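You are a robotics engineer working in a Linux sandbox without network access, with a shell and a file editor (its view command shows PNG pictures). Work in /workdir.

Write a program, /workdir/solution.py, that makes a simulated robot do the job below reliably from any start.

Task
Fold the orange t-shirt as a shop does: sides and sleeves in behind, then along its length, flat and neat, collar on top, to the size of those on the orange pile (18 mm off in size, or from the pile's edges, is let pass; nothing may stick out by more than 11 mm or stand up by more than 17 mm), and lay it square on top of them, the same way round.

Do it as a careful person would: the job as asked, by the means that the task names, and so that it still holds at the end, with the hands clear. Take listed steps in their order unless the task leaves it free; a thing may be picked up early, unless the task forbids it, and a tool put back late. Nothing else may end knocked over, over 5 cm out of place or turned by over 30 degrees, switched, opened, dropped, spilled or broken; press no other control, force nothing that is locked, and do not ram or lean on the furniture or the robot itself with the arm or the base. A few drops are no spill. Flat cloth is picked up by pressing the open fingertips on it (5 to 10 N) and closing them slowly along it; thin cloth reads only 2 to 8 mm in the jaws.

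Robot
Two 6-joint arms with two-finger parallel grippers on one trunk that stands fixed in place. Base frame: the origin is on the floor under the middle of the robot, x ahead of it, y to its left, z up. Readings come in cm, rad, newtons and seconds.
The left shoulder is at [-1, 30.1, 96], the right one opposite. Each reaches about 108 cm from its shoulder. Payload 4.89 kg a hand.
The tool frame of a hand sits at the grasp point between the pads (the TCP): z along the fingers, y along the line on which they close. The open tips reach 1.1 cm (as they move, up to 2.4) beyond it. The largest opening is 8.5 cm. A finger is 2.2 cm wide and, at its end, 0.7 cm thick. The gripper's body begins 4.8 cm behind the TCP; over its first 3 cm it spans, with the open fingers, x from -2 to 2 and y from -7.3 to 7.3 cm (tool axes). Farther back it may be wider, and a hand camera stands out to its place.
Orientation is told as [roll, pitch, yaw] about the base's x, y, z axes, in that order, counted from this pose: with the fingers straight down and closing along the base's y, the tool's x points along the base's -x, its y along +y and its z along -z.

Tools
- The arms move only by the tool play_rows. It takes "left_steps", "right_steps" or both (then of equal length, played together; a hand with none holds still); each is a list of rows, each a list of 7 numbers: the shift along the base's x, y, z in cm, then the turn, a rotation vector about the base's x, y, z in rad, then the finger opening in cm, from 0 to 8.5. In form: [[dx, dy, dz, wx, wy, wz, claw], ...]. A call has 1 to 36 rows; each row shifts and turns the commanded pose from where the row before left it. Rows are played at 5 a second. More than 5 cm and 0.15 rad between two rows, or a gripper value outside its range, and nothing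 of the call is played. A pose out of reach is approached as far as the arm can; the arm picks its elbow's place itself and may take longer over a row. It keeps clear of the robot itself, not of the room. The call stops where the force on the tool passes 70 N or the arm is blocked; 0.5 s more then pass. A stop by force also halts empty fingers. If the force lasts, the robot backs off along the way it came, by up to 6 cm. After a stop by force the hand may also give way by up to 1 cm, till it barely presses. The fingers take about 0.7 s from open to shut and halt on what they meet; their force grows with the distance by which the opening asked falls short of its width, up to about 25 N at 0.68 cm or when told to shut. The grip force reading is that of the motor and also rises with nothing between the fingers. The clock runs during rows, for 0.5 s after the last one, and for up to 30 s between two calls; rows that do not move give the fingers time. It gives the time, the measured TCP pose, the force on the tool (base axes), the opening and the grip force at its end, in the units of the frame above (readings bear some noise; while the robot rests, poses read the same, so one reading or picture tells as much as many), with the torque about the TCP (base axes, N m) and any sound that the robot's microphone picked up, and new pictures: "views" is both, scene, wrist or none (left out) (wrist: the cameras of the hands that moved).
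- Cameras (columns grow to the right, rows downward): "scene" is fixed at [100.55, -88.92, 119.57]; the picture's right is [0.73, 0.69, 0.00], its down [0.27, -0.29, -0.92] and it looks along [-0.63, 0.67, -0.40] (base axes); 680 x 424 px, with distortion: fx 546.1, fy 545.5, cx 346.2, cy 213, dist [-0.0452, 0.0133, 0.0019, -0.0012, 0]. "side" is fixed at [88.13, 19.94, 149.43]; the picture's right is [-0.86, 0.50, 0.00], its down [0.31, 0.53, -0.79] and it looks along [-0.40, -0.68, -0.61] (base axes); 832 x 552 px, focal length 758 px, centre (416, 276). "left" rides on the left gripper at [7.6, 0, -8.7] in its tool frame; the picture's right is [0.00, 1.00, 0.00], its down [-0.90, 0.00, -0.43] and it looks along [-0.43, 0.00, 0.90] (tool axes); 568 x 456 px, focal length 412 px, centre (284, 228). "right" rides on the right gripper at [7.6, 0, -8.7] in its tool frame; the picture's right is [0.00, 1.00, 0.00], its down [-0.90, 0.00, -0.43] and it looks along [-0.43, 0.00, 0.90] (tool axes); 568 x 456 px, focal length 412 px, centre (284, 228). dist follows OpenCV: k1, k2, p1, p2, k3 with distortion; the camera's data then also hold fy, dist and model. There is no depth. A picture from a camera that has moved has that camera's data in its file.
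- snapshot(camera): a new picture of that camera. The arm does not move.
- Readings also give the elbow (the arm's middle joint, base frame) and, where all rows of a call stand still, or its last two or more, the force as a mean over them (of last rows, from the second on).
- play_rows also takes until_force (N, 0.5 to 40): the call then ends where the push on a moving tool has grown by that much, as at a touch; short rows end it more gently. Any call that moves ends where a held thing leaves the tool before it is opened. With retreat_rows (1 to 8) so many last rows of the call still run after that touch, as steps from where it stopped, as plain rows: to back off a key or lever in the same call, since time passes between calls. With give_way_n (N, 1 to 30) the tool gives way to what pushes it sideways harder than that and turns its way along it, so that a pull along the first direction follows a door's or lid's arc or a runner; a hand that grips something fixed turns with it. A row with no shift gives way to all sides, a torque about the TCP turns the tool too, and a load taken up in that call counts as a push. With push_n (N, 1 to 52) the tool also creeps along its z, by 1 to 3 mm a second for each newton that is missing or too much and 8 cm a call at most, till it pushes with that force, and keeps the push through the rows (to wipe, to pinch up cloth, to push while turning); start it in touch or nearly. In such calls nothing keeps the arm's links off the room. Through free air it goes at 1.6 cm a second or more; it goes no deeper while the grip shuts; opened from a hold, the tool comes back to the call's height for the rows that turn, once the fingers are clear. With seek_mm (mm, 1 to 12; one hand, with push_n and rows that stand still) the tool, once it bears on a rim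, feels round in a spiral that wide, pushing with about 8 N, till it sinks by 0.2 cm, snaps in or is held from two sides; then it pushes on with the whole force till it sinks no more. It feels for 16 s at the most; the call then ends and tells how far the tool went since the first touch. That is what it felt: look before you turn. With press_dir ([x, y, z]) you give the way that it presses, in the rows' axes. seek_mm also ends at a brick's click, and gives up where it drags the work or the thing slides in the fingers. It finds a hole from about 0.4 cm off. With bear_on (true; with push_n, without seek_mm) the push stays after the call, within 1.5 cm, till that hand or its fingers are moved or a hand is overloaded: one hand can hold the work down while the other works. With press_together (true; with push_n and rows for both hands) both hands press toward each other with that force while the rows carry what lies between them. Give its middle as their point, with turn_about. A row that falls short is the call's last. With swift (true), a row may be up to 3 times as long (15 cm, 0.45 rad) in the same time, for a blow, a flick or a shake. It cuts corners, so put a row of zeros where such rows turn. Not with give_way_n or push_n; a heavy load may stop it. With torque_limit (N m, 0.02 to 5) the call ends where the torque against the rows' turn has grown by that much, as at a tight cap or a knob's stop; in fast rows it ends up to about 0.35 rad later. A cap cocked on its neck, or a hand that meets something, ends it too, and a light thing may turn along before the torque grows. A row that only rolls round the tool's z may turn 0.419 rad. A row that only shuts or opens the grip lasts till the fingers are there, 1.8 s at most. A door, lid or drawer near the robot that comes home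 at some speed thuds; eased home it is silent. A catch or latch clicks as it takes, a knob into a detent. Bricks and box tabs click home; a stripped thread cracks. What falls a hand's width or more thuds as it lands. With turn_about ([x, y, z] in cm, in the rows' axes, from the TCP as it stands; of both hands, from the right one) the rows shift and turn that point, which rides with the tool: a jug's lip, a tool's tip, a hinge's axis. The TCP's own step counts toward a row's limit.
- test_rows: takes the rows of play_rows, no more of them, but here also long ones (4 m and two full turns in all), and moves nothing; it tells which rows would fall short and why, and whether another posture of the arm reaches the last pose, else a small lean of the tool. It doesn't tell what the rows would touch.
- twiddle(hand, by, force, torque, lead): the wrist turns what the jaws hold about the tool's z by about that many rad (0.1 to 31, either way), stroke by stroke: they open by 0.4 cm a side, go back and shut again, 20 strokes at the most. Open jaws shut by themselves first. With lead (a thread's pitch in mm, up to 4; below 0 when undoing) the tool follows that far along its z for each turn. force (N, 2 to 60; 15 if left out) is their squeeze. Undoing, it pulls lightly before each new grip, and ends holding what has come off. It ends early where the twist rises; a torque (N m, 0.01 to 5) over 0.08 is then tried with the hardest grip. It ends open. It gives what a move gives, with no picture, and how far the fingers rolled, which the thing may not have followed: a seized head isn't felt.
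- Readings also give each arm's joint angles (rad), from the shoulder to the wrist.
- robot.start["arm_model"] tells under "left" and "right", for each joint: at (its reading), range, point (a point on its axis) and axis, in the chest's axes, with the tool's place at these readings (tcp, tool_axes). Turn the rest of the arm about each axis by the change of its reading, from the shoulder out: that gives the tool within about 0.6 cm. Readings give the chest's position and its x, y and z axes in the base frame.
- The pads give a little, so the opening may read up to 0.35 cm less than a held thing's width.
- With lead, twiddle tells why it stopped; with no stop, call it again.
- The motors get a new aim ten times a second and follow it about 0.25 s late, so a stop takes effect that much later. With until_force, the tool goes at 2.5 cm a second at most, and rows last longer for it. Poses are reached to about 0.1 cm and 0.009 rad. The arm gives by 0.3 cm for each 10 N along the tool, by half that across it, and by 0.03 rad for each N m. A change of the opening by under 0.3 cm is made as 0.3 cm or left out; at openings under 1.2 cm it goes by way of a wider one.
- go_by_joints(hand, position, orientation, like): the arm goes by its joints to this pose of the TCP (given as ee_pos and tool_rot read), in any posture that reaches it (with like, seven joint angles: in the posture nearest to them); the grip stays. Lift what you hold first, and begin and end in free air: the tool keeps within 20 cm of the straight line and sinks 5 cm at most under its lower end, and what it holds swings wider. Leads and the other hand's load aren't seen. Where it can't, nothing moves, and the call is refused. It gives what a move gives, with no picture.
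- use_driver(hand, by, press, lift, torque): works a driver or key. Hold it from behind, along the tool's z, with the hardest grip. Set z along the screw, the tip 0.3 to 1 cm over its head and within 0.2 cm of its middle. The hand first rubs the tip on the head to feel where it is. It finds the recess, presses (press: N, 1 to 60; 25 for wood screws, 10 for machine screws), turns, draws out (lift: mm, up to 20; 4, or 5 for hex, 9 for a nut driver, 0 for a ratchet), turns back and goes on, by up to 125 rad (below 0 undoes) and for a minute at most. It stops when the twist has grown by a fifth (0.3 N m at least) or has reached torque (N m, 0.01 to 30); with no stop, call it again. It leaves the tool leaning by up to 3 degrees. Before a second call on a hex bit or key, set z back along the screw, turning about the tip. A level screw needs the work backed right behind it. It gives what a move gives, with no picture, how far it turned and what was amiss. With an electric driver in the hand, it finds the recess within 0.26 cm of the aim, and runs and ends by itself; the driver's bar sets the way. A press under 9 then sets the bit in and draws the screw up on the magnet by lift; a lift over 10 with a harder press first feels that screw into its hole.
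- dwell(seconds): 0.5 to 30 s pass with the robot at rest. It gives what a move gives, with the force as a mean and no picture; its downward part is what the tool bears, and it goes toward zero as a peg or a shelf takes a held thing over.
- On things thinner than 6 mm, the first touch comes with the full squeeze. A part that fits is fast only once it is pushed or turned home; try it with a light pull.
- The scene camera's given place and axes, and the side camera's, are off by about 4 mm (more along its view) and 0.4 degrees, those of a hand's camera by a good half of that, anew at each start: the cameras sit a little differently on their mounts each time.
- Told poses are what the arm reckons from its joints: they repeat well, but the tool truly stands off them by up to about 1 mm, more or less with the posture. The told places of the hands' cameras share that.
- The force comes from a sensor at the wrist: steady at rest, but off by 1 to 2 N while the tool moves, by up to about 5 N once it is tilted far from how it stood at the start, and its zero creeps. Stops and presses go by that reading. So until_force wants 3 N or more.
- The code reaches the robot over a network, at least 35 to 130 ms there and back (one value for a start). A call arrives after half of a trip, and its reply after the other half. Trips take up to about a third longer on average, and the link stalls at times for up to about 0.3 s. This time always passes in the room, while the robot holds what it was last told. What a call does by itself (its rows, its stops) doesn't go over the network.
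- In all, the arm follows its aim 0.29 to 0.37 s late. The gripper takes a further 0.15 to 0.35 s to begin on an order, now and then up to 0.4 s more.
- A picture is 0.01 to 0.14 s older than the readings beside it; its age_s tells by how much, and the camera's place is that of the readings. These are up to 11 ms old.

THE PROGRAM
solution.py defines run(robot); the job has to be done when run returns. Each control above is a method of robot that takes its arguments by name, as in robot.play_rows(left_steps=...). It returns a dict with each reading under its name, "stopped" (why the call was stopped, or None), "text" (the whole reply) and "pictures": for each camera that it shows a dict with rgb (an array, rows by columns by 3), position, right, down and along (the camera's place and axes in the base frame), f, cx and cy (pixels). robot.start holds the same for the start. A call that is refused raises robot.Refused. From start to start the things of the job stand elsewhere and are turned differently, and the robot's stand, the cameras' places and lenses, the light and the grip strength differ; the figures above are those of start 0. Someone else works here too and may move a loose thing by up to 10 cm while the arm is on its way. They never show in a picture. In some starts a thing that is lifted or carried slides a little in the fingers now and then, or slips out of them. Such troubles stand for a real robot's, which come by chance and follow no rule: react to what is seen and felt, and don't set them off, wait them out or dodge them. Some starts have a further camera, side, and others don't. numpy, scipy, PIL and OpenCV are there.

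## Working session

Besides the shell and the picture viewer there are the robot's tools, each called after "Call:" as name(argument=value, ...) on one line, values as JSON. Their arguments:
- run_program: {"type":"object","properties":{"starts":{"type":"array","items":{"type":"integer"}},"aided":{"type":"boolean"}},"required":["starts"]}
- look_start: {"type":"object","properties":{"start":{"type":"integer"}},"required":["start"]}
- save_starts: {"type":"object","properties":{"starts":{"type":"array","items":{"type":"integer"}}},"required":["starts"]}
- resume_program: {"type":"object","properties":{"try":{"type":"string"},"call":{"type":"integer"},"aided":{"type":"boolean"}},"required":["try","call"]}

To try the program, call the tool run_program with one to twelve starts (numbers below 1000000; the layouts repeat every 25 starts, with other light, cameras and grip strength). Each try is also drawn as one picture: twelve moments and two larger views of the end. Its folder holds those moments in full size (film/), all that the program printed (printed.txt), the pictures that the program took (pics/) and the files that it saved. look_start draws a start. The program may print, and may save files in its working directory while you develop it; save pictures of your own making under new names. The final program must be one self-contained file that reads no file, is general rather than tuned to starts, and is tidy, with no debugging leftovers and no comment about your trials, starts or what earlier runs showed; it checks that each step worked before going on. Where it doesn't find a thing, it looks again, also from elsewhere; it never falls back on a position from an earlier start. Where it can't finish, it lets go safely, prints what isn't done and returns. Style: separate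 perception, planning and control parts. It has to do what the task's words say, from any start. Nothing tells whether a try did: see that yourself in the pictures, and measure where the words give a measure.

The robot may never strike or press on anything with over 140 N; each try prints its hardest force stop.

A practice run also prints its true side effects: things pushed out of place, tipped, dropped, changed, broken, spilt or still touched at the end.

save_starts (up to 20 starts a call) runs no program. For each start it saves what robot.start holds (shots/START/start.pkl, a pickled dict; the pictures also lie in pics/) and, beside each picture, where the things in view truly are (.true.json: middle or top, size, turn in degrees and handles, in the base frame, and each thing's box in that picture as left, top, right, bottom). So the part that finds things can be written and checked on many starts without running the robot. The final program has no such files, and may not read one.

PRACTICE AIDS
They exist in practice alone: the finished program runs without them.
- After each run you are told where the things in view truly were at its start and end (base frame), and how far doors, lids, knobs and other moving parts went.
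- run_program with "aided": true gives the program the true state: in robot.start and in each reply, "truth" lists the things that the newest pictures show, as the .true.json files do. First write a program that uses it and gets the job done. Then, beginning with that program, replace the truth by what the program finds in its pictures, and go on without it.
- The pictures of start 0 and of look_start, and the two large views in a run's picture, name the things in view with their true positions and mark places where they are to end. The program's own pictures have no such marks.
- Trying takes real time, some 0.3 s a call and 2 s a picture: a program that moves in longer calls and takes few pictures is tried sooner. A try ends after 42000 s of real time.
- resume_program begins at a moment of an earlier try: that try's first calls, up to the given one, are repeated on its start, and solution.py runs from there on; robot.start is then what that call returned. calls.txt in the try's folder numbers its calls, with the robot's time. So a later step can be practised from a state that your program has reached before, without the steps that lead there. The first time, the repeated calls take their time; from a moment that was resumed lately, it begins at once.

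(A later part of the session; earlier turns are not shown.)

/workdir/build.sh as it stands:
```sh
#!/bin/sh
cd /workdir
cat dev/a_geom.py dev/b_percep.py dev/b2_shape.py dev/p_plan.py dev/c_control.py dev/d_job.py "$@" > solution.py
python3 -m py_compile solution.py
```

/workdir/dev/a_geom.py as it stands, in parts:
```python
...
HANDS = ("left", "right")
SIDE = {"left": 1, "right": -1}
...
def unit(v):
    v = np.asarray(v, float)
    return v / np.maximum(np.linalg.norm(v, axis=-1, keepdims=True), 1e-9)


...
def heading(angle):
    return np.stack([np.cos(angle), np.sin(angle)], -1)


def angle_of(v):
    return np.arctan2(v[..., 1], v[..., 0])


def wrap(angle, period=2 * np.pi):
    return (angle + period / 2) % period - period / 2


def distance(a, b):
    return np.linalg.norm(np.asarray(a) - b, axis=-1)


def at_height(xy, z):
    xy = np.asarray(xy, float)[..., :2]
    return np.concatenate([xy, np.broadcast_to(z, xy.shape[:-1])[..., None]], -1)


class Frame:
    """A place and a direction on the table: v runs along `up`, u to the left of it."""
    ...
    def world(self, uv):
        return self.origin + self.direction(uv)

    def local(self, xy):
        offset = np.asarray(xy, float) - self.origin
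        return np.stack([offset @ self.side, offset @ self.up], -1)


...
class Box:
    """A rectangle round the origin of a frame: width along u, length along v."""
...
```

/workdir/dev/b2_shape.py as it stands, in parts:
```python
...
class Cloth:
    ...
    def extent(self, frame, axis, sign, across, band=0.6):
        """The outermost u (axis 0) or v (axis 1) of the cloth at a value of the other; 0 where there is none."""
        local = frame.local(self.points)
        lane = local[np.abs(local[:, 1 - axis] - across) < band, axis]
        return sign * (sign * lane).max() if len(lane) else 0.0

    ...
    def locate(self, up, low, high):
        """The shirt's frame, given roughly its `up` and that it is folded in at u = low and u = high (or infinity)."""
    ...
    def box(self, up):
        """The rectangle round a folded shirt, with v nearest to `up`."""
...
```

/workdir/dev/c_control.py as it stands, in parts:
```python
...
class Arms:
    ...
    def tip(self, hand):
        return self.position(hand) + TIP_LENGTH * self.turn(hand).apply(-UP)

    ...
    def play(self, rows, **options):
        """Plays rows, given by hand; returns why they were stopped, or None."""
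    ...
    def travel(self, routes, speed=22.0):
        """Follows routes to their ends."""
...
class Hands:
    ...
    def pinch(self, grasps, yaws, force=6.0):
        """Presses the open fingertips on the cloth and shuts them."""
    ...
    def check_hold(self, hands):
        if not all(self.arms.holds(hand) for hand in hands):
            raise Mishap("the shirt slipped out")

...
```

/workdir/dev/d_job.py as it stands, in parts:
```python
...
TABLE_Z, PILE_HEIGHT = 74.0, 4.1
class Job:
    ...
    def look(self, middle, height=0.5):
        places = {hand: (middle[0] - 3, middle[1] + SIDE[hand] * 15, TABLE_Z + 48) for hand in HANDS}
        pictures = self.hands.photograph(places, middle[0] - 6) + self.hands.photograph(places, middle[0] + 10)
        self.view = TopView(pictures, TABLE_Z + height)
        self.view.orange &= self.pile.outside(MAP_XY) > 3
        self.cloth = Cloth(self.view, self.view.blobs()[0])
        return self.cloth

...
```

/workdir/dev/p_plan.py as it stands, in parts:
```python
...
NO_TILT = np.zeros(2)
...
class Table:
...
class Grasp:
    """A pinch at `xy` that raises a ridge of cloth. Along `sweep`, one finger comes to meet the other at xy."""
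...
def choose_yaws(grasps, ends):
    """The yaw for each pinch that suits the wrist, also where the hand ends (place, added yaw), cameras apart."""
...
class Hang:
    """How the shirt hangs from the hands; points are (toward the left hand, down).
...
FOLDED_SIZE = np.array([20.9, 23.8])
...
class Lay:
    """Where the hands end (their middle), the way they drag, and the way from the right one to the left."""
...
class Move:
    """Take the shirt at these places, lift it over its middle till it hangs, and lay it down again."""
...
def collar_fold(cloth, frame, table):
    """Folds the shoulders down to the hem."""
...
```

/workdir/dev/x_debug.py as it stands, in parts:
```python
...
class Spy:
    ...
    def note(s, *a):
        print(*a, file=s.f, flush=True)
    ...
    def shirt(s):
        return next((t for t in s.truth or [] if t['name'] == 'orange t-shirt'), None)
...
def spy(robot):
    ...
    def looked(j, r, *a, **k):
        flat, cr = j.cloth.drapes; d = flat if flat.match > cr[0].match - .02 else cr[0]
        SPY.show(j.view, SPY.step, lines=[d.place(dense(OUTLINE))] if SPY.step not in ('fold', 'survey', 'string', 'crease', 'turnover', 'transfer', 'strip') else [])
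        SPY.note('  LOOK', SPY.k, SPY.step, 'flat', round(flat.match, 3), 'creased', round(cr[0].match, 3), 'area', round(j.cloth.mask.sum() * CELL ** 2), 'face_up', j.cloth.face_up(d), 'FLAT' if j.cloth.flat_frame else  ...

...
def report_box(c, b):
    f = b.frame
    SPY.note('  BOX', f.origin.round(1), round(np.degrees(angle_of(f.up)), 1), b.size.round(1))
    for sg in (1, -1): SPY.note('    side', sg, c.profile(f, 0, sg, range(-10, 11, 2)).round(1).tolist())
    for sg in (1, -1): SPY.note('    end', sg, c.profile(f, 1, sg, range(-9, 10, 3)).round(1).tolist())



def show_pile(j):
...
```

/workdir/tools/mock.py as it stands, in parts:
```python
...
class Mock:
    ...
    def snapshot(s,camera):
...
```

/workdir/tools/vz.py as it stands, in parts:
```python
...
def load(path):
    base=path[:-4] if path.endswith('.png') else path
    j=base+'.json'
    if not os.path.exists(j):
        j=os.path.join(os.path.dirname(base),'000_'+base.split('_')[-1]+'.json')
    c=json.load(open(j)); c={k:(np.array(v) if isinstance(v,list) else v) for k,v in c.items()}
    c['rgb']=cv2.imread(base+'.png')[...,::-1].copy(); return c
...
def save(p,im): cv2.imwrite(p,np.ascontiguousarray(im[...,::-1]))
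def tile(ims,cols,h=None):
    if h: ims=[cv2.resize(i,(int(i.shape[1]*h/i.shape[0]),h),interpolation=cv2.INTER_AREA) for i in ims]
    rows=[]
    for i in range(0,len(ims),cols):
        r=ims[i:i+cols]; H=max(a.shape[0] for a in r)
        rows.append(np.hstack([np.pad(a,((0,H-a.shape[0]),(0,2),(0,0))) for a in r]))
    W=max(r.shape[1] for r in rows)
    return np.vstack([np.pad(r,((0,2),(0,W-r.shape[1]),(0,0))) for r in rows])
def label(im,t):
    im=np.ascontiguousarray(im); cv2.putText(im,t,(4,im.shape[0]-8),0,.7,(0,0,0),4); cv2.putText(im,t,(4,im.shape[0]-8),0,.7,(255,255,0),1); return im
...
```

```bash
cd /workdir && cat runs/017_start26/log.txt | cut -c1-330 | sed -n 9,45p; cat runs/017_start26/printed.txt | tail -5; python3 - <<'E'
import json
t=json.load(open('shots/1/pics/000_scene.true.json')) if __import__('os').path.exists('shots/1/pics/000_scene.true.json') else None
print(t)
E
ls shots | head -30; cat tools/vz.py; cat tools/mock.py | head -80; cat /tmp/t9.py
```

```text
  LOOK 1 strip flat 0.651 creased 0.869 area 994 face_up None 
  LOCATE [75.8 -1.6] 125.3 match 0.951
    side 1 [10.6, 10.7, 10.6, 10.6, 10.6, 10.5, 10.4, 10.4, 10.4, 10.4, 10.3]
    side -1 [-10.7, -10.7, -10.6, -10.6, -10.6, -10.6, -10.5, -10.3, -10.3, -10.5, -10.5]
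    end 1 [46.6, 48.1, 46.9, 46.8, 47.7, 48.4, 46.6]
    end -1 [-0.5, -0.0, -0.0, -0.0, 0.0, 0.0, 0.0]
FOLD {'left': (array([57.7, 39. ]), array([80.5,  6.9])), 'right': (array([43.5, 29.2]), array([66.5, -3.2]))}
#7 [12s] t=259.5 n=23   L[56.7,40.8,76.9] [0.0,-0.16,-2.52] F[0.2,-0.3,0.1] o4.37 g0.1 R[42.0,30.8,76.8] [0.0,-0.16,0.62] F[-0.1,-0.9,1.6] o4.37 g0.1
#8 [21s] t=260.9 n=3 {'push_n': 6.0}  L[56.7,40.8,76.6] [0.01,-0.16,-2.53] F[0.7,0.0,6.8] o4.39 g0.4 R[42.0,30.9,76.7] [-0.0,-0.16,0.62] F[-0.6,-0.6,4.6] o4.37 g0.3
#9 [35s] t=262.4 n=4   L[57.7,39.4,76.9] [0.0,-0.16,-2.52] F[-0.9,1.0,6.8] o0.31 g27.5 R[43.0,29.4,76.9] [-0.0,-0.16,0.62] F[-0.4,0.6,3.7] o0.21 g26.8
#10 [76s] t=266.3 n=16   L[80.7,7.1,78.2] [-0.0,-0.16,-2.52] F[-0.8,-0.3,2.7] o0.29 g27.0 R[66.3,-3.5,78.2] [0.0,-0.16,0.62] F[-0.4,0.4,1.4] o0.21 g26.6
#11 [102s] t=269.7 n=10   L[83.5,3.2,87.0] [-0.0,-0.16,-2.52] F[0.6,-0.3,-1.2] o3.2 g0.1 R[69.0,-7.4,87.1] [0.0,-0.16,0.62] F[-0.1,-0.7,0.3] o3.2 g0.0
#12 [105s] t=274.8 n=22   L[62.6,23.3,123.5] [-0.0,0.36,-0.0] F[1.1,-0.3,-1.1] o8.53 g0.0 R[58.5,-6.7,122.7] [0.0,0.29,0.0] F[1.4,-0.5,-0.9] o8.53 g0.0
#13 snap left
#14 snap right
#15 [107s] t=276.4 n=3   L[66.2,23.2,124.4] [0.0,0.17,0.0] F[0.3,-0.1,-0.4] o8.53 g0.0 R[63.2,-6.8,123.8] [-0.0,0.13,0.0] F[0.0,0.6,-0.4] o8.53 g0.1
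#16 snap left
#17 snap right
  truth 2 fold {'own_corners': [[79.1, 0.5, 75.3], [71.9, -5.3, 75.1], [72.9, 9.9, 75.3], [66.0, 4.5, 75.3]], 'neck': [75.1, 0.5, 74.6], 'top_z': 77.3, 'lies_open': 0.3, 'corners': [[54.8, 10.9, 74.6], [67.6, -8.7, 74.2], [85.7, 2.4, 74.3], [72.7, 22.5, 75.6]]}
  LOOK 2 fold flat 0.483 creased 0.605 area 476 face_up None 
  BOX [69.9  7. ] -55.8 [21.8 24.5]
    side 1 [11.0, 10.7, 10.8, 10.8, 10.9, 11.0, 11.1, 11.0, 10.8, 10.6, 10.5]
    side -1 [-10.6, -10.7, -10.8, -10.9, -10.9, -10.9, -11.0, -10.9, -11.0, -11.0, -10.9]
    end 1 [11.5, 11.7, 11.8, 12.0, 12.1, 12.2, 12.3]
    end -1 [-12.2, -12.2, -8.7, -7.3, -8.9, -12.0, -11.9]
MOVE turnover end [ 66.6 -37.7] drag [ 0.93 -0.37] cost 0.0
#18 [114s] t=282.6 n=24   L[83.8,2.8,76.9] [-0.06,-0.13,-2.54] F[0.2,-1.7,0.9] o4.52 g0.1 R[68.3,-7.0,76.9] [0.1,-0.16,0.59] F[-0.5,-0.4,0.4] o4.52 g0.1
#19 [125s] t=284.0 n=3 {'push_n': 10.0}  L[83.7,2.8,76.5] [-0.07,-0.12,-2.54] F[1.4,-0.1,7.0] o4.55 g0.2 R[68.3,-6.9,76.5] [0.09,-0.15,0.58] F[-2.9,-5.1,12.8] o4.63 g2.8
#20 [154s] t=286.7 n=5   L[82.9,3.9,76.7] [-0.22,-0.13,-2.53] F[0.1,0.2,7.4] o0.44 g26.4 R[67.6,-5.8,76.7] [0.3,-0.16,0.57] F[1.7,-2.2,12.3] o0.68 g21.8
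#21 [206s] t=291.1 n=18   L[47.9,-20.5,102.9] [-0.0,-0.15,-1.95] F[0.1,-0.7,-0.8] o0.44 g27.1 R[41.2,-37.1,102.7] [0.0,-0.16,1.18] F[0.1,0.7,-0.3] o0.52 g17.7
#22 snap scene
#23 [260s] t=294.9 n=15   L[69.7,-28.7,82.9] [0.18,-0.25,-1.97] F[-1.6,-1.6,0.0] o0.44 g26.5 R[63.2,-46.3,83.0] [-0.0,-0.14,1.19] F[-0.7,1.4,0.0] o0.52 g18.0
#24 [285s] t=297.8 n=10   L[73.0,-29.9,84.9] [0.19,-0.25,-1.97] F[-1.6,-1.3,-0.1] o3.25 g0.1 R[66.5,-47.7,88.0] [-0.0,-0.14,1.19] F[0.1,-0.2,-0.9] o3.25 g0.0 left hand out of reach, approached as far as the arm can: row 9 (row 9: joint 3 at its end (1 is at the shoulder); short by 3.0 cm and 0.0 rad)
#25 [288s] t=303.4 n=24   L[44.0,50.0,118.4] [0.0,0.0,0.0] F[-0.5,-1.1,-0.8] o3.25 g0.0
#26 [290s] t=306.5 n=12   R[57.4,-34.5,116.3] [0.0,0.32,0.0] F[0.8,-0.3,0.6] o8.53 g0.2
#27 snap right
  truth 3 placed {'own_corners': [[70.5, -34.3, 80.2], [67.6, -44.0, 79.5], [51.8, -16.8, 75.4], [43.1, -20.3, 75.0]], 'neck': [44.5, -9.4, 74.2], 'top_z': 82.6, 'lies_open': 0.45, 'corners': [[35.3, -14.8, 75.1], [64.8, -48.8, 79.4], [74.1, -29.4, 79.3], [49.0, -5.3, 74.2]]}
{'time_s': 0.0, 'things': [{'name': 'orange t-shirt', 'centre': [61.3, 6.3, 77.5], 'corners': [[53.4, 16.3, 74.4], [58.6, -4.7, 74.3], [68.8, -3.2, 74.7], [66.4, 14.0, 75.2]], 'top_z': 86.8, 'own_corners': [[53.9, 9.4, 74.2], [61.6, 8.5, 74.1], [59.4, -3.6, 74.1], [58.1, 15.2, 74.3]], 'lies_open': 0.17, 'neck': [68.2, -1.8, 74.2], 'box': [193, 276, 324, 411]}, {'name': 'folded orange t-shirt', 'centre': [59.0, -34.4, 77.1], 'size': [21.5, 24.4, 2.1], 'yaw': -112.0, 'tilt': 0, 'foot_top_z': [76.1, 78.1], 'box': [296, 249, 434, 293]}, {'name': 'folded orange t-shirt', 'centre': [60.0, -34.1, 75.0], 'size': [21.5, 24.4, 2.1], 'yaw': -115.0, 'tilt': 0, 'foot_top_z': [73.8, 76.2], 'box': [294, 274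, 430, 304]}]}
0
1
10
11
12
13
14
15
16
17
18
19
2
20
21
22
23
24
3
4
5
6
7
8
9
import json, numpy as np, cv2, glob, os, sys
def load(path):
    base=path[:-4] if path.endswith('.png') else path
    j=base+'.json'
    if not os.path.exists(j):
        j=os.path.join(os.path.dirname(base),'000_'+base.split('_')[-1]+'.json')
    c=json.load(open(j)); c={k:(np.array(v) if isinstance(v,list) else v) for k,v in c.items()}
    c['rgb']=cv2.imread(base+'.png')[...,::-1].copy(); return c
def project(c,P):
    d=np.asarray(P,float)-c['position']; z=d@c['along']; x=d@c['right']/z; y=d@c['down']/z
    if 'dist' in c:
        k1,k2,p1,p2,k3=c['dist']; r2=np.minimum(x*x+y*y,2); k=1+k1*r2+k2*r2*r2
        x,y=x*k+2*p1*x*y+p2*(r2+2*x*x),y*k+p1*(r2+2*y*y)+2*p2*x*y
    return np.stack([np.where(z>0,c['f']*x+c['cx'],-1e3),c.get('fy',c['f'])*y+c['cy']],-1)
def ortho(c,z=74,xr=(20,130),yr=(-110,90),ppc=5):
    X,Y=np.meshgrid(xr[1]-np.arange(int((xr[1]-xr[0])*ppc))/ppc,yr[1]-np.arange(int((yr[1]-yr[0])*ppc))/ppc,indexing='ij')
    uv=project(c,np.stack([X,Y,np.full_like(X,z)],-1)).astype(np.float32)
    return cv2.remap(c['rgb'],uv[...,0],uv[...,1],cv2.INTER_LINEAR)
def grid(im,xr,yr,ppc,step=10):
    im=im.copy(); ov=im.copy()
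    for x in range(int(np.ceil(xr[0]/step))*step,int(xr[1])+1,step):
        r=int(round((xr[1]-x)*ppc)); cv2.line(ov,(0,r),(im.shape[1],r),(0,255,255),1); cv2.putText(im,str(x),(0,r-2),0,.4,(0,255,255),1);cv2.putText(ov,str(x),(0,r-2),0,.4,(0,255,255),1)
    for y in range(int(np.ceil(yr[0]/step))*step,int(yr[1])+1,step):
        r=int(round((yr[1]-y)*ppc)); cv2.line(ov,(r,0),(r,im.shape[0]),(0,255,255),1); cv2.putText(im,str(y),(r+2,12),0,.4,(0,255,255),1);cv2.putText(ov,str(y),(r+2,12),0,.4,(0,255,255),1)
    return cv2.addWeighted(im,.75,ov,.25,0)
def save(p,im): cv2.imwrite(p,np.ascontiguousarray(im[...,::-1]))
def tile(ims,cols,h=None):
    if h: ims=[cv2.resize(i,(int(i.shape[1]*h/i.shape[0]),h),interpolation=cv2.INTER_AREA) for i in ims]
    rows=[]
    for i in range(0,len(ims),cols):
        r=ims[i:i+cols]; H=max(a.shape[0] for a in r)
        rows.append(np.hstack([np.pad(a,((0,H-a.shape[0]),(0,2),(0,0))) for a in r]))
    W=max(r.shape[1] for r in rows)
    return np.vstack([np.pad(r,((0,2),(0,W-r.shape[1]),(0,0))) for r in rows])
def label(im,t):
    im=np.ascontiguousarray(im); cv2.putText(im,t,(4,im.shape[0]-8),0,.7,(0,0,0),4); cv2.putText(im,t,(4,im.shape[0]-8),0,.7,(255,255,0),1); return im
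if __name__=='__main__':
    run=sys.argv[1]; cols=int(sys.argv[2]); h=int(sys.argv[3]); pats=sys.argv[4:] or ['*']
    fs=sorted(set(f for p in pats for f in glob.glob(f'{run}/pics/{p}.png')))
    fs=[f for f in fs if not os.path.basename(f).startswith('000')]
    save('view/m.jpg',tile([label(cv2.imread(f)[...,::-1],os.path.basename(f)[:-4]) for f in fs],cols,h))
"""Kinematic stand-in for the robot; the table picture follows what the job means to do."""
import sys,os,pickle,time; sys.path.insert(0,'/workdir')
import numpy as np, cv2
from scipy.spatial.transform import Rotation as R
import solution as S
L={0:((76,-80),-77,46,20),1:((59,-34.4),-112,25.75,65.5),3:((57,-37.2),-99,30.75,55),4:((49.4,-38.6),-85,20.5,59.75),6:((82.6,-29.9),-84,46,68),7:((50.9,-16),-117,21,75),8:((41.6,-20.6),-92,20.75,69.75),12:((80.7,-10.3),-65,46,80),17:((64.8,-41.2),-113,35.5,59.75),21:((65.4,-46),-98,35,55),9:((65.1,-18.1),-109,30,73)}
class Refused(Exception): pass
class Mock:
    Refused=Refused
    def __init__(s,k):
        s.c,s.yaw,s.near,s.left=L[k]
        s.p={'left':np.array([53.,s.left-42,101]),'right':np.array([56.,s.left-85,105])}; s.R={h:R.identity() for h in s.p}; s.o={h:8.5 for h in s.p}
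        s.clock=0; s.start=s.reply(); s.start['pictures']={}; s.worst=0
        s.base=np.full((*S.MAP_SHAPE,3),60,np.uint8); s.fill(s.base,[(s.near,s.left),(s.near+72,s.left),(s.near+72,s.left-130),(s.near,s.left-130)],(200,190,175))
        f=S.Frame(s.c,S.heading(np.radians(s.yaw+90))); s.fill(s.base,f.world(np.array([(1,1),(1,-1),(-1,-1),(-1,1)])*(10.3,11.6)),(200,90,30))
        for r in (4,5,6): cv2.polylines(s.base,[s.px(f.world((0,11.6)+r*S.heading(np.linspace(np.pi,2*np.pi,20))))],False,(150,60,20),1)
        s.show(S.Frame((s.near+32,s.c[1]+36),(1,0)).world([(0,13),(6,3),(12,0),(5,-5),(0,-11),(-5,-3),(-11,2),(-4,5)]))
    def px(s,P): return np.stack(S.xy_to_cell(P)[::-1],-1).round().astype(np.int32)
    def fill(s,im,P,c): cv2.fillPoly(im,[s.px(P)],c)
    def show(s,P,crown=None):
        s.im=s.base.copy(); s.fill(s.im,P,(200,90,30))
        if crown is not None: s.fill(s.im,crown+np.array([(4,4),(4,-4),(-4,-4),(-4,4)]),(210,200,190))
    def reply(s):
        d={'stopped':None,'text':'every row is in reach','clock':round(s.clock,1),'pictures':{}}
        for h in s.p:
            d.update({h+'_ee_pos':s.p[h].tolist(),h+'_tool_rot':s.R[h].as_euler('xyz').tolist(),h+'_contact_force':[0,0,6*(s.p[h][2]<83)],h+'_opening':max(s.o[h],.3),h+'_grip_force':40 if s.o[h]==0 else 0})
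        return d
    def play_rows(s,left_steps=None,right_steps=None,**k):
        if left_steps and right_steps: assert len(left_steps)==len(right_steps)
        for h,rows in (('left',left_steps),('right',right_steps)):
            if not rows: continue
            assert 1<=len(rows)<=36
            for r in rows:
                assert np.linalg.norm(r[:3])<=5 and np.linalg.norm(r[3:6])<=.15 and 0<=r[6]<=8.5,r
                s.p[h]=s.p[h]+r[:3]; s.R[h]=R.from_rotvec(r[3:6])*s.R[h]; s.o[h]=r[6]
            n=len(rows)
        s.clock+=n/5+.6
        d=s.reply()
        if 'until_force' in k and any(r and r[0][2]<0 for r in (left_steps,right_steps)):
            for h,rows in (('left',left_steps),('right',right_steps)):
                if rows and s.p[h][2]<76.4: s.p[h][2]=76.4; d=s.reply(); d['stopped']='touch'
        return d
    def test_rows(s,**k): return {'text':'every row is in reach','stopped':None}
    def dwell(s,**k): return s.reply()
    def snapshot(s,camera):
        d=s.reply()
        if camera in s.p:
            A=s.R[camera].as_matrix()@np.diag([-1,1,-1]); c=dict(position=s.p[camera]+A@[7.6,0,-8.7],right=A@[0,1,0],down=A@[-.903,0,-.43],along=A@[-.43,0,.903],f=412.,cx=284.,cy=228.)
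            v,u=np.indices((456,568)); ray=c['along']+((u+.5-284)/412)[...,None]*c['right']+((v+.5-228)/412)[...,None]*c['down']
            z=77 if s.p[camera][2]<118 and camera=='right' else 74.6
            P=c['position']+ray*((z-c['position'][2])/ray[...,2])[...,None]; r,cc=S.xy_to_cell(P[...,:2])
            c['rgb']=cv2.remap(s.im,cc.astype(np.float32),r.astype(np.float32),cv2.INTER_LINEAR); d['pictures']={camera:c}
        return d
k=int(sys.argv[1]); m=Mock(k); O=S.OUTLINE; st={}
lay0,fold0=S.Hands.hang_and_lay,S.Hands.fold_over
def dense(P,n=12): return np.vstack([a+(b-a)*np.linspace(0,1,n)[:,None] for a,b in zip(P,np.roll(P,-1,0))])
def lay(h,mv):
    lay0(h,mv); l=mv.lay
    if mv.name=='string': m.show(S.Frame(l.end,-l.drag).world([(0,-2),(9,30),(0,50),(-9,30)]))
    elif mv.name in('ends','cuffs','side'): m.show(S.Frame(l.end-34*l.drag,l.drag).world(np.clip(dense(O),(-99,0),(99,34))))
    elif mv.name=='hem': f=S.Frame(l.end+2*l.drag,-l.drag); m.show(f.world(O),f.world(S.PRINT_MIDDLE))
    elif mv.name=='crease':
        up=l.across*np.sign(-l.across[0]); sg=np.sign(l.drag@S.normal_of(up)); st['f']=f=S.Frame(l.end-22*up-10.4*l.drag,up); st['n']=0
        m.show(f.world(np.clip(dense(O),(-99 if sg>0 else -10.4,0),(10.4 if sg>0 else 99,99))))
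    else: m.show(S.Frame(l.end-8.7*l.drag,l.drag).world(np.array([(1,1),(1,-1),(-1,-1),(-1,1)])*(10.4,11.9)))
def fold(h,fd):
    fold0(h,fd); m.show(st['f'].world(np.clip(dense(O),(-10.4,22.6*min(st['n'],1)),(10.4,99))*((1,-1) if fd.arc<.5 else 1)+((0,45) if fd.arc<.5 else 0))); st['n']+=1
S.Hands.hang_and_lay,S.Hands.fold_over=lay,fold
os.makedirs(f'/tmp/mock/m_start{k}',exist_ok=True); os.chdir(f'/tmp/mock/m_start{k}'); os.system('rm -f *')
t=time.time(); S.run(m); print('ok',k,round(m.clock),round(time.time()-t))
import sys,re
src=open('/workdir/tools/mock.py').read()
src=src.replace("os.makedirs(f'/tmp/mock","st['f']=S.Frame((75.8,-1.5),S.heading(np.radians(125.4))); st['n']=1; m.show(st['f'].world(np.clip(dense(O),(-10.4,0),(10.4,99))))\nos.makedirs(f'/tmp/mock")
exec(src)
```

```bash
cd /workdir && cat > dev/e10.py <<'E'


def scoop_move(cloth, package, goal, level, depth, inset=2.0):
    frame, grasps = package.frame, {}
    for hand in HANDS:
        u = SIDE[hand] * (package.size[0] / 2 - inset)
        grasps[hand] = Grasp(frame.world((u, cloth.extent(frame, 1, 1, u, 0.4) - depth)), -SIDE[hand] * frame.side, depth + 1.1, 1.0, -frame.up, 0.45)
    held = frame.local([g.xy for g in grasps.values()]).mean(0)[1]
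    hang = Hang(distance(grasps["left"].xy, grasps["right"].xy), np.array([(0, 0), (0, held + package.size[1] / 2)]))
    return Move("transfer", grasps, frame.origin, hang, Lay(goal.world((0, held)), goal.up, goal.side, level=level))


def peek(tag, cams=('left', 'right', 'scene')):
    for c in cams:
        r = SPY.snapshot(camera=c)
        SPY.pk = getattr(SPY, 'pk', 0) + 1
        cv2.imwrite(f'peek{SPY.pk:02d}_{tag}_{c}.jpg', np.ascontiguousarray(np.asarray(r['pictures'][c]['rgb'])[..., ::-1]))
    SPY.note('  PEEK', tag, [(t['centre'][:2], t['yaw']) for t in SPY.truth or [] if t['name'].startswith('folded')], {a: (SPY.shirt() or {}).get(a) for a in ('corners', 'top_z', 'neck')})


def unpinch(self, hands, way, opening, stroke, tag):
    arms = self.arms
    steps = int(np.ceil(opening / 1.4))
    arms.play({h: [[*at_height(way * opening / 2 / steps, 0), 0, 0, 0, opening * (i + 1) / steps] for i in range(steps)] for h in hands})
    peek(tag + 'open', ('right', 'scene'))
    routes = {h: [(arms.tip(h) + at_height(way * k * stroke, rise), arms.yaw[h], NO_TILT) for k, rise in ((0.8, 0.1), (1.0, 1.0), (1.1, 4), (1.1, 9))] for h in hands}
    arms.travel(routes, speed=8)


def fold_over2(self, fold, P):
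    grasps, targets = fold.grasps, fold.targets
    SPY.step = 'fold'
    yaws = choose_yaws(grasps, {h: (targets[h], 0.0) for h in grasps})
    self.pinch(grasps, yaws)
    peek('Apinch', ('right',))
    routes = {hand: [] for hand in grasps}
    for (hand, grasp), angle in itertools.product(grasps.items(), np.linspace(0, np.pi, 9)[1:]):
        share, radius = (1 - np.cos(angle)) / 2, distance(grasp.xy, targets[hand]) / 2
        height = fold.height * share + fold.arc * radius * np.sin(angle)
        routes[hand].append((at_height(grasp.xy + share * (targets[hand] - grasp.xy), self.table_z + height), yaws[hand], NO_TILT))
    self.arms.travel(routes, speed=16)
    peek('Aend', ('right', 'scene'))
    self.check_hold(grasps)
    unpinch(self, grasps, unit(sum(targets[h] - g.xy for h, g in grasps.items())), P['aopen'], fold.stroke, 'A')


def transfer(self, move, P):
    arms, grasps, hang, lay = self.arms, move.grasps, move.hang, move.lay
    SPY.step = 'transfer'
    line = grasps["left"].xy - grasps["right"].xy
    swing, gap = wrap(angle_of(lay.across) - angle_of(line)), np.linalg.norm(line)
    turns = {h: swing + wrap(angle_of(-SIDE[h] * line) - angle_of(g.ridge)) for h, g in grasps.items()}
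    yaws = choose_yaws(grasps, {h: (lay.end + SIDE[h] * lay.across * hang.gap / 2, turns[h]) for h in grasps})
    self.pinch(grasps, yaws, 10.0)
    peek('scoop', ('left', 'right'))

    def stop(hand, middle, height, share=1.0):
        place = middle + SIDE[hand] * gap / 2 * heading(angle_of(line) + share * swing)
        return at_height(place, self.table_z + height), yaws[hand] + share * turns[hand], NO_TILT

    start, d = np.mean([g.xy for g in grasps.values()], 0), hang.depth
    high = lay.level + d + 3
    back = unit(move.middle - start)
    top = lay.end - (d - P['inside']) * lay.drag
    path = [(start + back * d * (1 - np.cos(a)) * 0.9, 0.5 + d * np.sin(a), 0) for a in (0.15, 0.5, 0.9, 1.3)] + [(start + back * d * 0.9, high, 0), (top, high, 1)]
    arms.travel({h: [stop(h, *point) for point in path] for h in grasps}, speed=16)
    self.check_hold(grasps)
    peek('hang', ('right', 'scene'))
    e = 2 / P['power']
    path = [(top + (d - P['inside']) * np.sin(a) ** e * lay.drag, lay.level + P['h'] + (d - P['h']) * max(np.cos(a), 0) ** e) for a in np.linspace(0, np.pi / 2, 9)]
    arms.travel({h: [stop(h, *point) for point in path[:5]] for h in grasps}, speed=12)
    peek('half', ('scene',))
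    arms.travel({h: [stop(h, *point) for point in path[5:]] for h in grasps}, speed=12)
    peek('laid', ('right', 'scene'))
    unpinch(self, grasps, lay.drag, P['open'], P['stroke'], 'T')
    peek('done', ('right', 'scene'))


BASE = dict(arc=0.6, aheight=2.0, astroke=3.0, aopen=3.2, over=2.0, depth=4.6, inside=0.8, power=1.25, h=1.5, open=5.0, stroke=3.5)
VARIANTS = {18: {}}


def run(robot):
    global CLOSING_STEPS
    import os
    j = Job(spy(robot)); note = SPY.note
    number = int(os.path.basename(os.getcwd()).split('_')[0].replace('m', '0'))
    P = {**BASE, **VARIANTS.get(number, {})}
    note('variant', P)
    j.table = Table(74.0, 25.75, 96.75, 64.5); j.pile = Box(Frame((58.72, -34.51), heading(np.radians(-21.8))), np.array([20.84, 23.44]))
    j.hands.rest = {'left': np.array([44., 50]), 'right': np.array([44., -40])}
    SPY.step = 'strip'
    j.look(np.array([62., 17.6]), 0.8)
    half = FOLDED_SIZE[0] / 2
    frame = j.locate(heading(np.radians(125.4)), -half, half)
    try:
        fold = collar_fold(j.cloth, frame, j.table)
        fold.arc, fold.height, fold.stroke = P['arc'], P['aheight'], P['astroke']
        fold.targets = {h: t - P['over'] * frame.up for h, t in fold.targets.items()}
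        fold_over2(j.hands, fold, P)
        j.look(frame.world((0, 12)), 1.2)
        package = j.cloth.box(-frame.up)
        report_box(j.cloth, package)
        t = SPY.shirt()
        if t: note('  in package: neck', package.frame.local(t['neck'][:2]).round(1), 'own', package.frame.local(np.array(t['own_corners'])[:, :2]).round(1).tolist(), 'centre in strip', frame.local(package.frame.origin).round(1))
        CLOSING_STEPS = 3
        transfer(j.hands, scoop_move(j.cloth, package, j.pile.frame, PILE_HEIGHT, P['depth']), P)
        show_pile(j)
    except Mishap as m:
        print('gave up', m)
E
cat > tools/peeks.py <<'E'
import sys,glob; sys.path.insert(0,'tools')
from vz import *
d=sys.argv[1]; pats=sys.argv[2:] or ['*']
ims=[]
for f in sorted(set(f for p in pats for f in glob.glob(f'{d}/peek{p}.jpg'))):
    im=cv2.imread(f)[...,::-1]
    if 'scene' in f or 'side' in f:
        r,g=im[...,0].astype(int),im[...,1].astype(int); m=(r-g>0.25*(r+g))&(r>40)
        n,lab,st,ce=cv2.connectedComponentsWithStats(cv2.morphologyEx(m.astype(np.uint8),cv2.MORPH_CLOSE,np.ones((9,9))))
        i=1+st[1:,4].argmax(); cx,cy=st[i,0]+st[i,2]//2+400,st[i,1]+st[i,3]//2+400
        if '_A' in f and n>2: i=1+np.argsort(st[1:,4])[-2:][np.argmax(st[1:,0][np.argsort(st[1:,4])[-2:]])]; cx,cy=st[i,0]+st[i,2]//2+400,st[i,1]+st[i,3]//2+400
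        h=max(90,int(max(st[i,2],st[i,3]*1.25)*.56)); im=np.pad(im,((400,400),(400,400),(0,0)))[cy-int(h*.8):cy+int(h*.8),cx-h:cx+h]
    im=cv2.resize(im,(390,312),interpolation=cv2.INTER_CUBIC); im=(255*(im/255.)**.7).astype(np.uint8)
    ims.append(label(im,os.path.basename(f)[4:-4]))
save('view/m.jpg',tile(ims,4))
E
./build.sh dev/x_debug.py dev/e10.py && sed -e "s/S.Hands.hang_and_lay,S.Hands.fold_over=lay,fold/S.Hands.hang_and_lay,S.Hands.fold_over=lay,fold; S.peek=lambda *a:0; f2=S.fold_over2; S.fold_over2=lambda h,fd,P:(f2(h,fd,P),m.show(st['f'].world(np.clip(dense(O),(-10.4,0),(10.4,23.9)))))/" tools/mock.py > /tmp/mock10.py && sed 's#/workdir/tools/mock.py#/tmp/mock10.py#' /tmp/t9.py > /tmp/t10.py && python3 /tmp/t10.py 1 && tail -22 /tmp/mock/m_start1/log.txt | cut -c1-200
```

```text
ok 1 55 2
  BOX [68.8  8.3] -54.3 [21.  24.1]
    side 1 [10.4, 10.5, 10.5, 10.4, 10.4, 10.4, 10.5, 10.6, 10.5, 10.4, 10.3]
    side -1 [-10.3, -10.3, -10.5, -10.5, -10.5, -10.5, -10.5, -10.5, -10.5, -10.6, -10.6]
    end 1 [12.0, 12.0, 12.0, 11.9, 11.8, 11.9, 12.1]
    end -1 [-12.1, -12.0, -12.0, -12.0, -12.1, -12.0, -12.0]
#19 [2s] t=30.2 n=23   L[81.9,5.1,77.2] [-0.08,-0.17,-2.51] F[0,0,np.int64(6)] o5.699999999999999 g0 R[67.7,-5.3,77.2] [0.08,-0.17,0.62] F[0,0,np.int64(6)] o5.699999999999999 g0
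#20 [2s] t=31.4 n=3 {'push_n': 10.0}  L[81.9,5.1,77.2] [-0.08,-0.17,-2.51] F[0,0,np.int64(6)] o5.699999999999999 g0 R[67.7,-5.3,77.2] [0.08,-0.17,0.62] F[0,0,np.int64(6)] o5.699999999999999 g0
#21 [2s] t=33.0 n=5   L[80.9,6.6,77.7] [-0.3,-0.16,-2.49] F[0,0,np.int64(6)] o0.3 g40 R[66.6,-3.9,77.7] [0.3,-0.16,0.6] F[0,0,np.int64(6)] o0.3 g40
#22 [2s] t=39.4 n=29   L[51.6,-22.1,102.9] [0.0,-0.16,-1.95] F[0,0,np.int64(0)] o0.3 g40 R[45.0,-38.6,102.9] [-0.0,-0.16,1.19] F[0,0,np.int64(0)] o0.3 g40
#23 [2s] t=41.6 n=8   L[61.5,-26.0,92.2] [0.0,-0.16,-1.95] F[0,0,np.int64(0)] o0.3 g40 R[54.9,-42.5,92.2] [-0.0,-0.16,1.19] F[0,0,np.int64(0)] o0.3 g40
#24 [2s] t=43.6 n=7   L[68.6,-28.7,81.9] [0.14,-0.23,-1.97] F[0,0,np.int64(6)] o0.3 g40 R[62.2,-45.5,82.0] [-0.0,-0.16,1.19] F[0,0,np.int64(6)] o0.3 g40
#25 [2s] t=45.0 n=4   L[70.9,-29.6,81.9] [0.14,-0.23,-1.97] F[0,0,np.int64(6)] o5.0 g0 R[64.5,-46.4,82.0] [-0.0,-0.16,1.19] F[0,0,np.int64(6)] o5.0 g0
#26 [2s] t=47.4 n=9   L[74.1,-30.7,90.7] [0.38,-0.33,-2.01] F[0,0,np.int64(0)] o5.0 g0 R[68.1,-47.8,91.0] [-0.0,-0.16,1.19] F[0,0,np.int64(0)] o5.0 g0
#27 [2s] t=52.6 n=23   L[44.0,50.0,118.4] [0.0,-0.0,-0.0] F[0,0,np.int64(0)] o5.0 g0
#28 [2s] t=55.4 n=11   R[57.5,-34.5,116.3] [-0.0,0.33,-0.0] F[0,0,np.int64(0)] o8.5 g0
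#29 snap right
  BOX [ 58.7 -34.5] -21.8 [20.8 23.4]
    side 1 [10.1, 10.1, 10.0, 10.0, 10.0, 10.0, 10.0, 10.0, 10.0, 9.9, 10.0]
    side -1 [-9.7, -9.7, -9.7, -9.7, -9.7, -9.7, -9.7, -9.7, -9.7, -9.9, -9.9]
    end 1 [11.3, 11.3, 11.1, 11.2, 11.2, 11.2, 11.2]
    end -1 [-11.2, -11.2, -11.3, -11.2, -11.2, -11.3, -11.3]
#30 snap scene
```

Call:
resume_program(try="011_start26", call=111, aided=true)

```text
start 26: the program crashed; ended at 262 s after 10 calls; force stops 0; side effects: kd tee is still touched; picture: runs/018_start26/film.png
truly, at the start (base frame, cm): orange t-shirt middle [61.3, 6.3, 77.5], its own corners (two of the hem, then the upper outer ends) [[53.9, 9.4, 74.2], [61.6, 8.5, 74.1], [59.4, -3.6, 74.1], [58.1, 15.2, 74.3]], the middle of its top edge [68.2, -1.8, 74.2], 17% lying open; folded orange t-shirt middle [59.0, -34.4, 77.1], turned -112.0 degrees; folded orange t-shirt middle [60.0, -34.1, 75.0], turned -115.0 degrees
truly, at the end (base frame, cm): orange t-shirt middle [61.3, 19.2, 74.6], its own corners (two of the hem, then the upper outer ends) [[78.1, 2.0, 75.2], [71.4, -4.1, 75.2], [57.6, 30.8, 75.4], [50.1, 26.5, 75.2]], the middle of its top edge [50.2, 36.7, 74.5], 55% lying open
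Traceback (most recent call last):
  File "solution.py", line 1392, in run
    fold_over2(j.hands, fold, P)
    ~~~~~~~~~~^^^^^^^^^^^^^^^^^^
  File "solution.py", line 1327, in fold_over2
    peek('Apinch', ('right',))
    ~~~~^^^^^^^^^^^^^^^^^^^^^^
  File "solution.py", line 1308, in peek
    SPY.pk = getattr(SPY, 'pk', 0) + 1
             ~~~~~~~~~~~~~~~~~~~~~~^~~
TypeError: unsupported operand type(s) for +: 'function' and 'int'
```

```bash
cd /workdir && grep -v snap runs/018_start26/log.txt | cut -c1-300 | sed -n 9,70p; python3 tools/peeks.py runs/018_start26
```

```text
    end 1 [46.6, 48.1, 46.9, 46.8, 47.7, 48.4, 46.6]
    end -1 [-0.5, -0.0, -0.0, -0.0, 0.0, 0.0, 0.0]
#7 [12s] t=259.5 n=23   L[56.7,40.8,76.9] [0.0,-0.16,-2.52] F[0.2,-0.3,0.1] o4.37 g0.1 R[42.0,30.8,76.8] [0.0,-0.16,0.62] F[-0.1,-0.9,1.6] o4.37 g0.1
#8 [22s] t=260.9 n=3 {'push_n': 6.0}  L[56.7,40.8,76.6] [0.01,-0.16,-2.53] F[0.7,0.0,6.8] o4.39 g0.4 R[42.0,30.9,76.7] [-0.0,-0.16,0.62] F[-0.6,-0.6,4.6] o4.37 g0.3
#9 [36s] t=262.4 n=4   L[57.7,39.4,76.9] [0.0,-0.16,-2.52] F[-0.9,1.0,6.8] o0.31 g27.5 R[43.0,29.4,76.9] [-0.0,-0.16,0.62] F[-0.4,0.6,3.7] o0.21 g26.8Traceback (most recent call last):
  File "/workdir/tools/peeks.py", line 15, in <module>
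    save('view/m.jpg',tile(ims,4))
                      ~~~~^^^^^^^
  File "/workdir/tools/vz.py", line 33, in tile
    W=max(r.shape[1] for r in rows)
ValueError: max() iterable argument is empty
```

View /workdir/view/m.jpg

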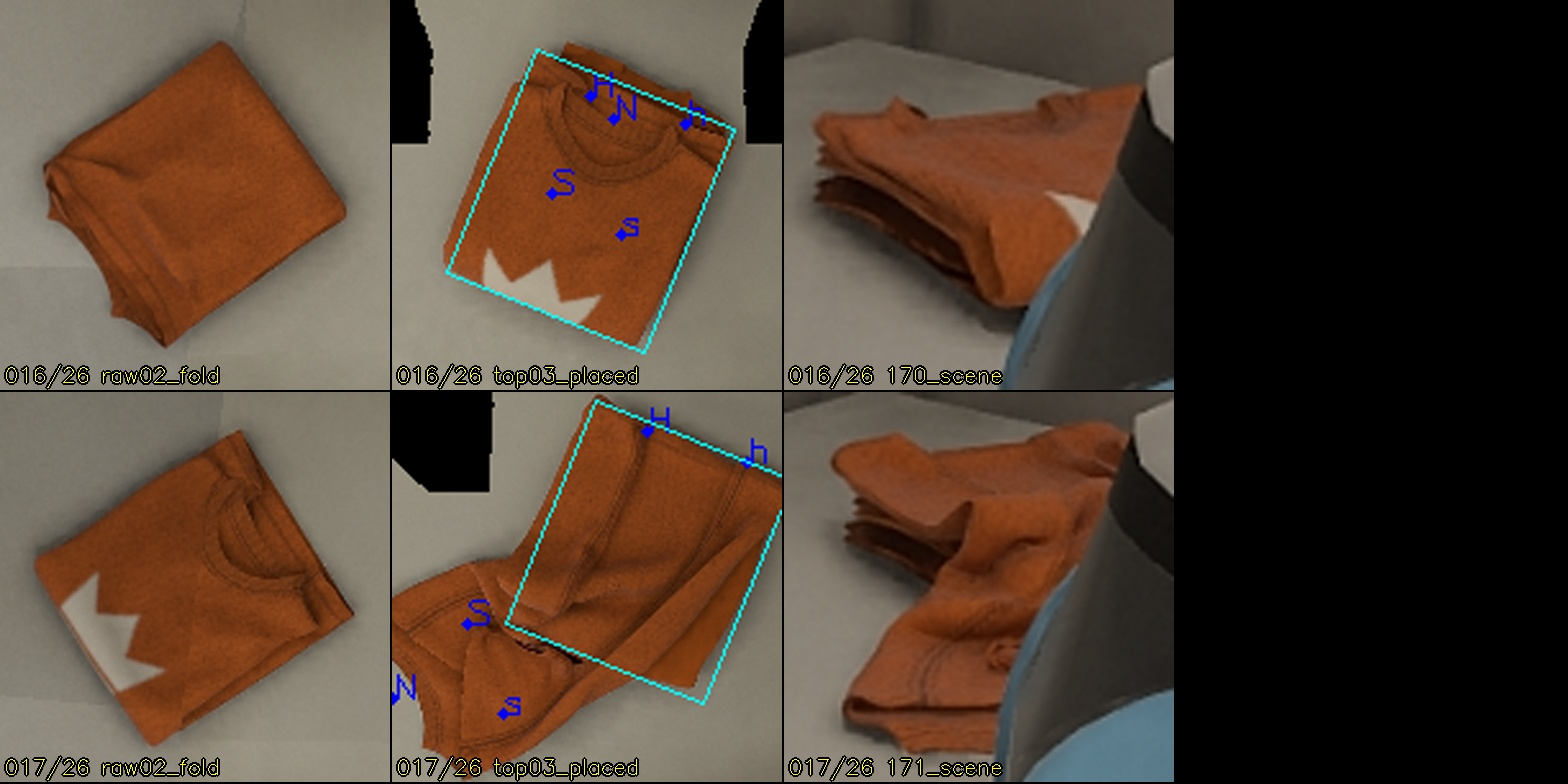

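```bash
cd /workdir && sed -i "s/SPY.pk = getattr(SPY, 'pk', 0) + 1/SPY.pk = SPY.__dict__.get('pk', 0) + 1/" dev/e10.py && ./build.sh dev/x_debug.py dev/e10.py
```

```text
(no output)
```

Call:
resume_program(try="011_start26", call=111, aided=true)

```text
start 26: the program ran to its end; ended at 314 s after 47 calls; force stops 0; side effects: none; picture: runs/019_start26/film.png
truly, at the start (base frame, cm): orange t-shirt middle [61.3, 6.3, 77.5], its own corners (two of the hem, then the upper outer ends) [[53.9, 9.4, 74.2], [61.6, 8.5, 74.1], [59.4, -3.6, 74.1], [58.1, 15.2, 74.3]], the middle of its top edge [68.2, -1.8, 74.2], 17% lying open; folded orange t-shirt middle [59.0, -34.4, 77.1], turned -112.0 degrees; folded orange t-shirt middle [60.0, -34.1, 75.0], turned -115.0 degrees
truly, at the end (base frame, cm): orange t-shirt middle [61.3, -37.1, 79.1], its own corners (two of the hem, then the upper outer ends) [[71.6, -35.6, 79.5], [69.6, -44.8, 76.3], [63.9, -34.4, 79.7], [63.3, -42.2, 79.2]], the middle of its top edge [72.2, -37.8, 77.1], 27% lying open; folded orange t-shirt middle [59.2, -34.4, 77.1], turned -114.0 degrees; folded orange t-shirt middle [60.2, -34.0, 75.0], turned -116.0 degrees
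```

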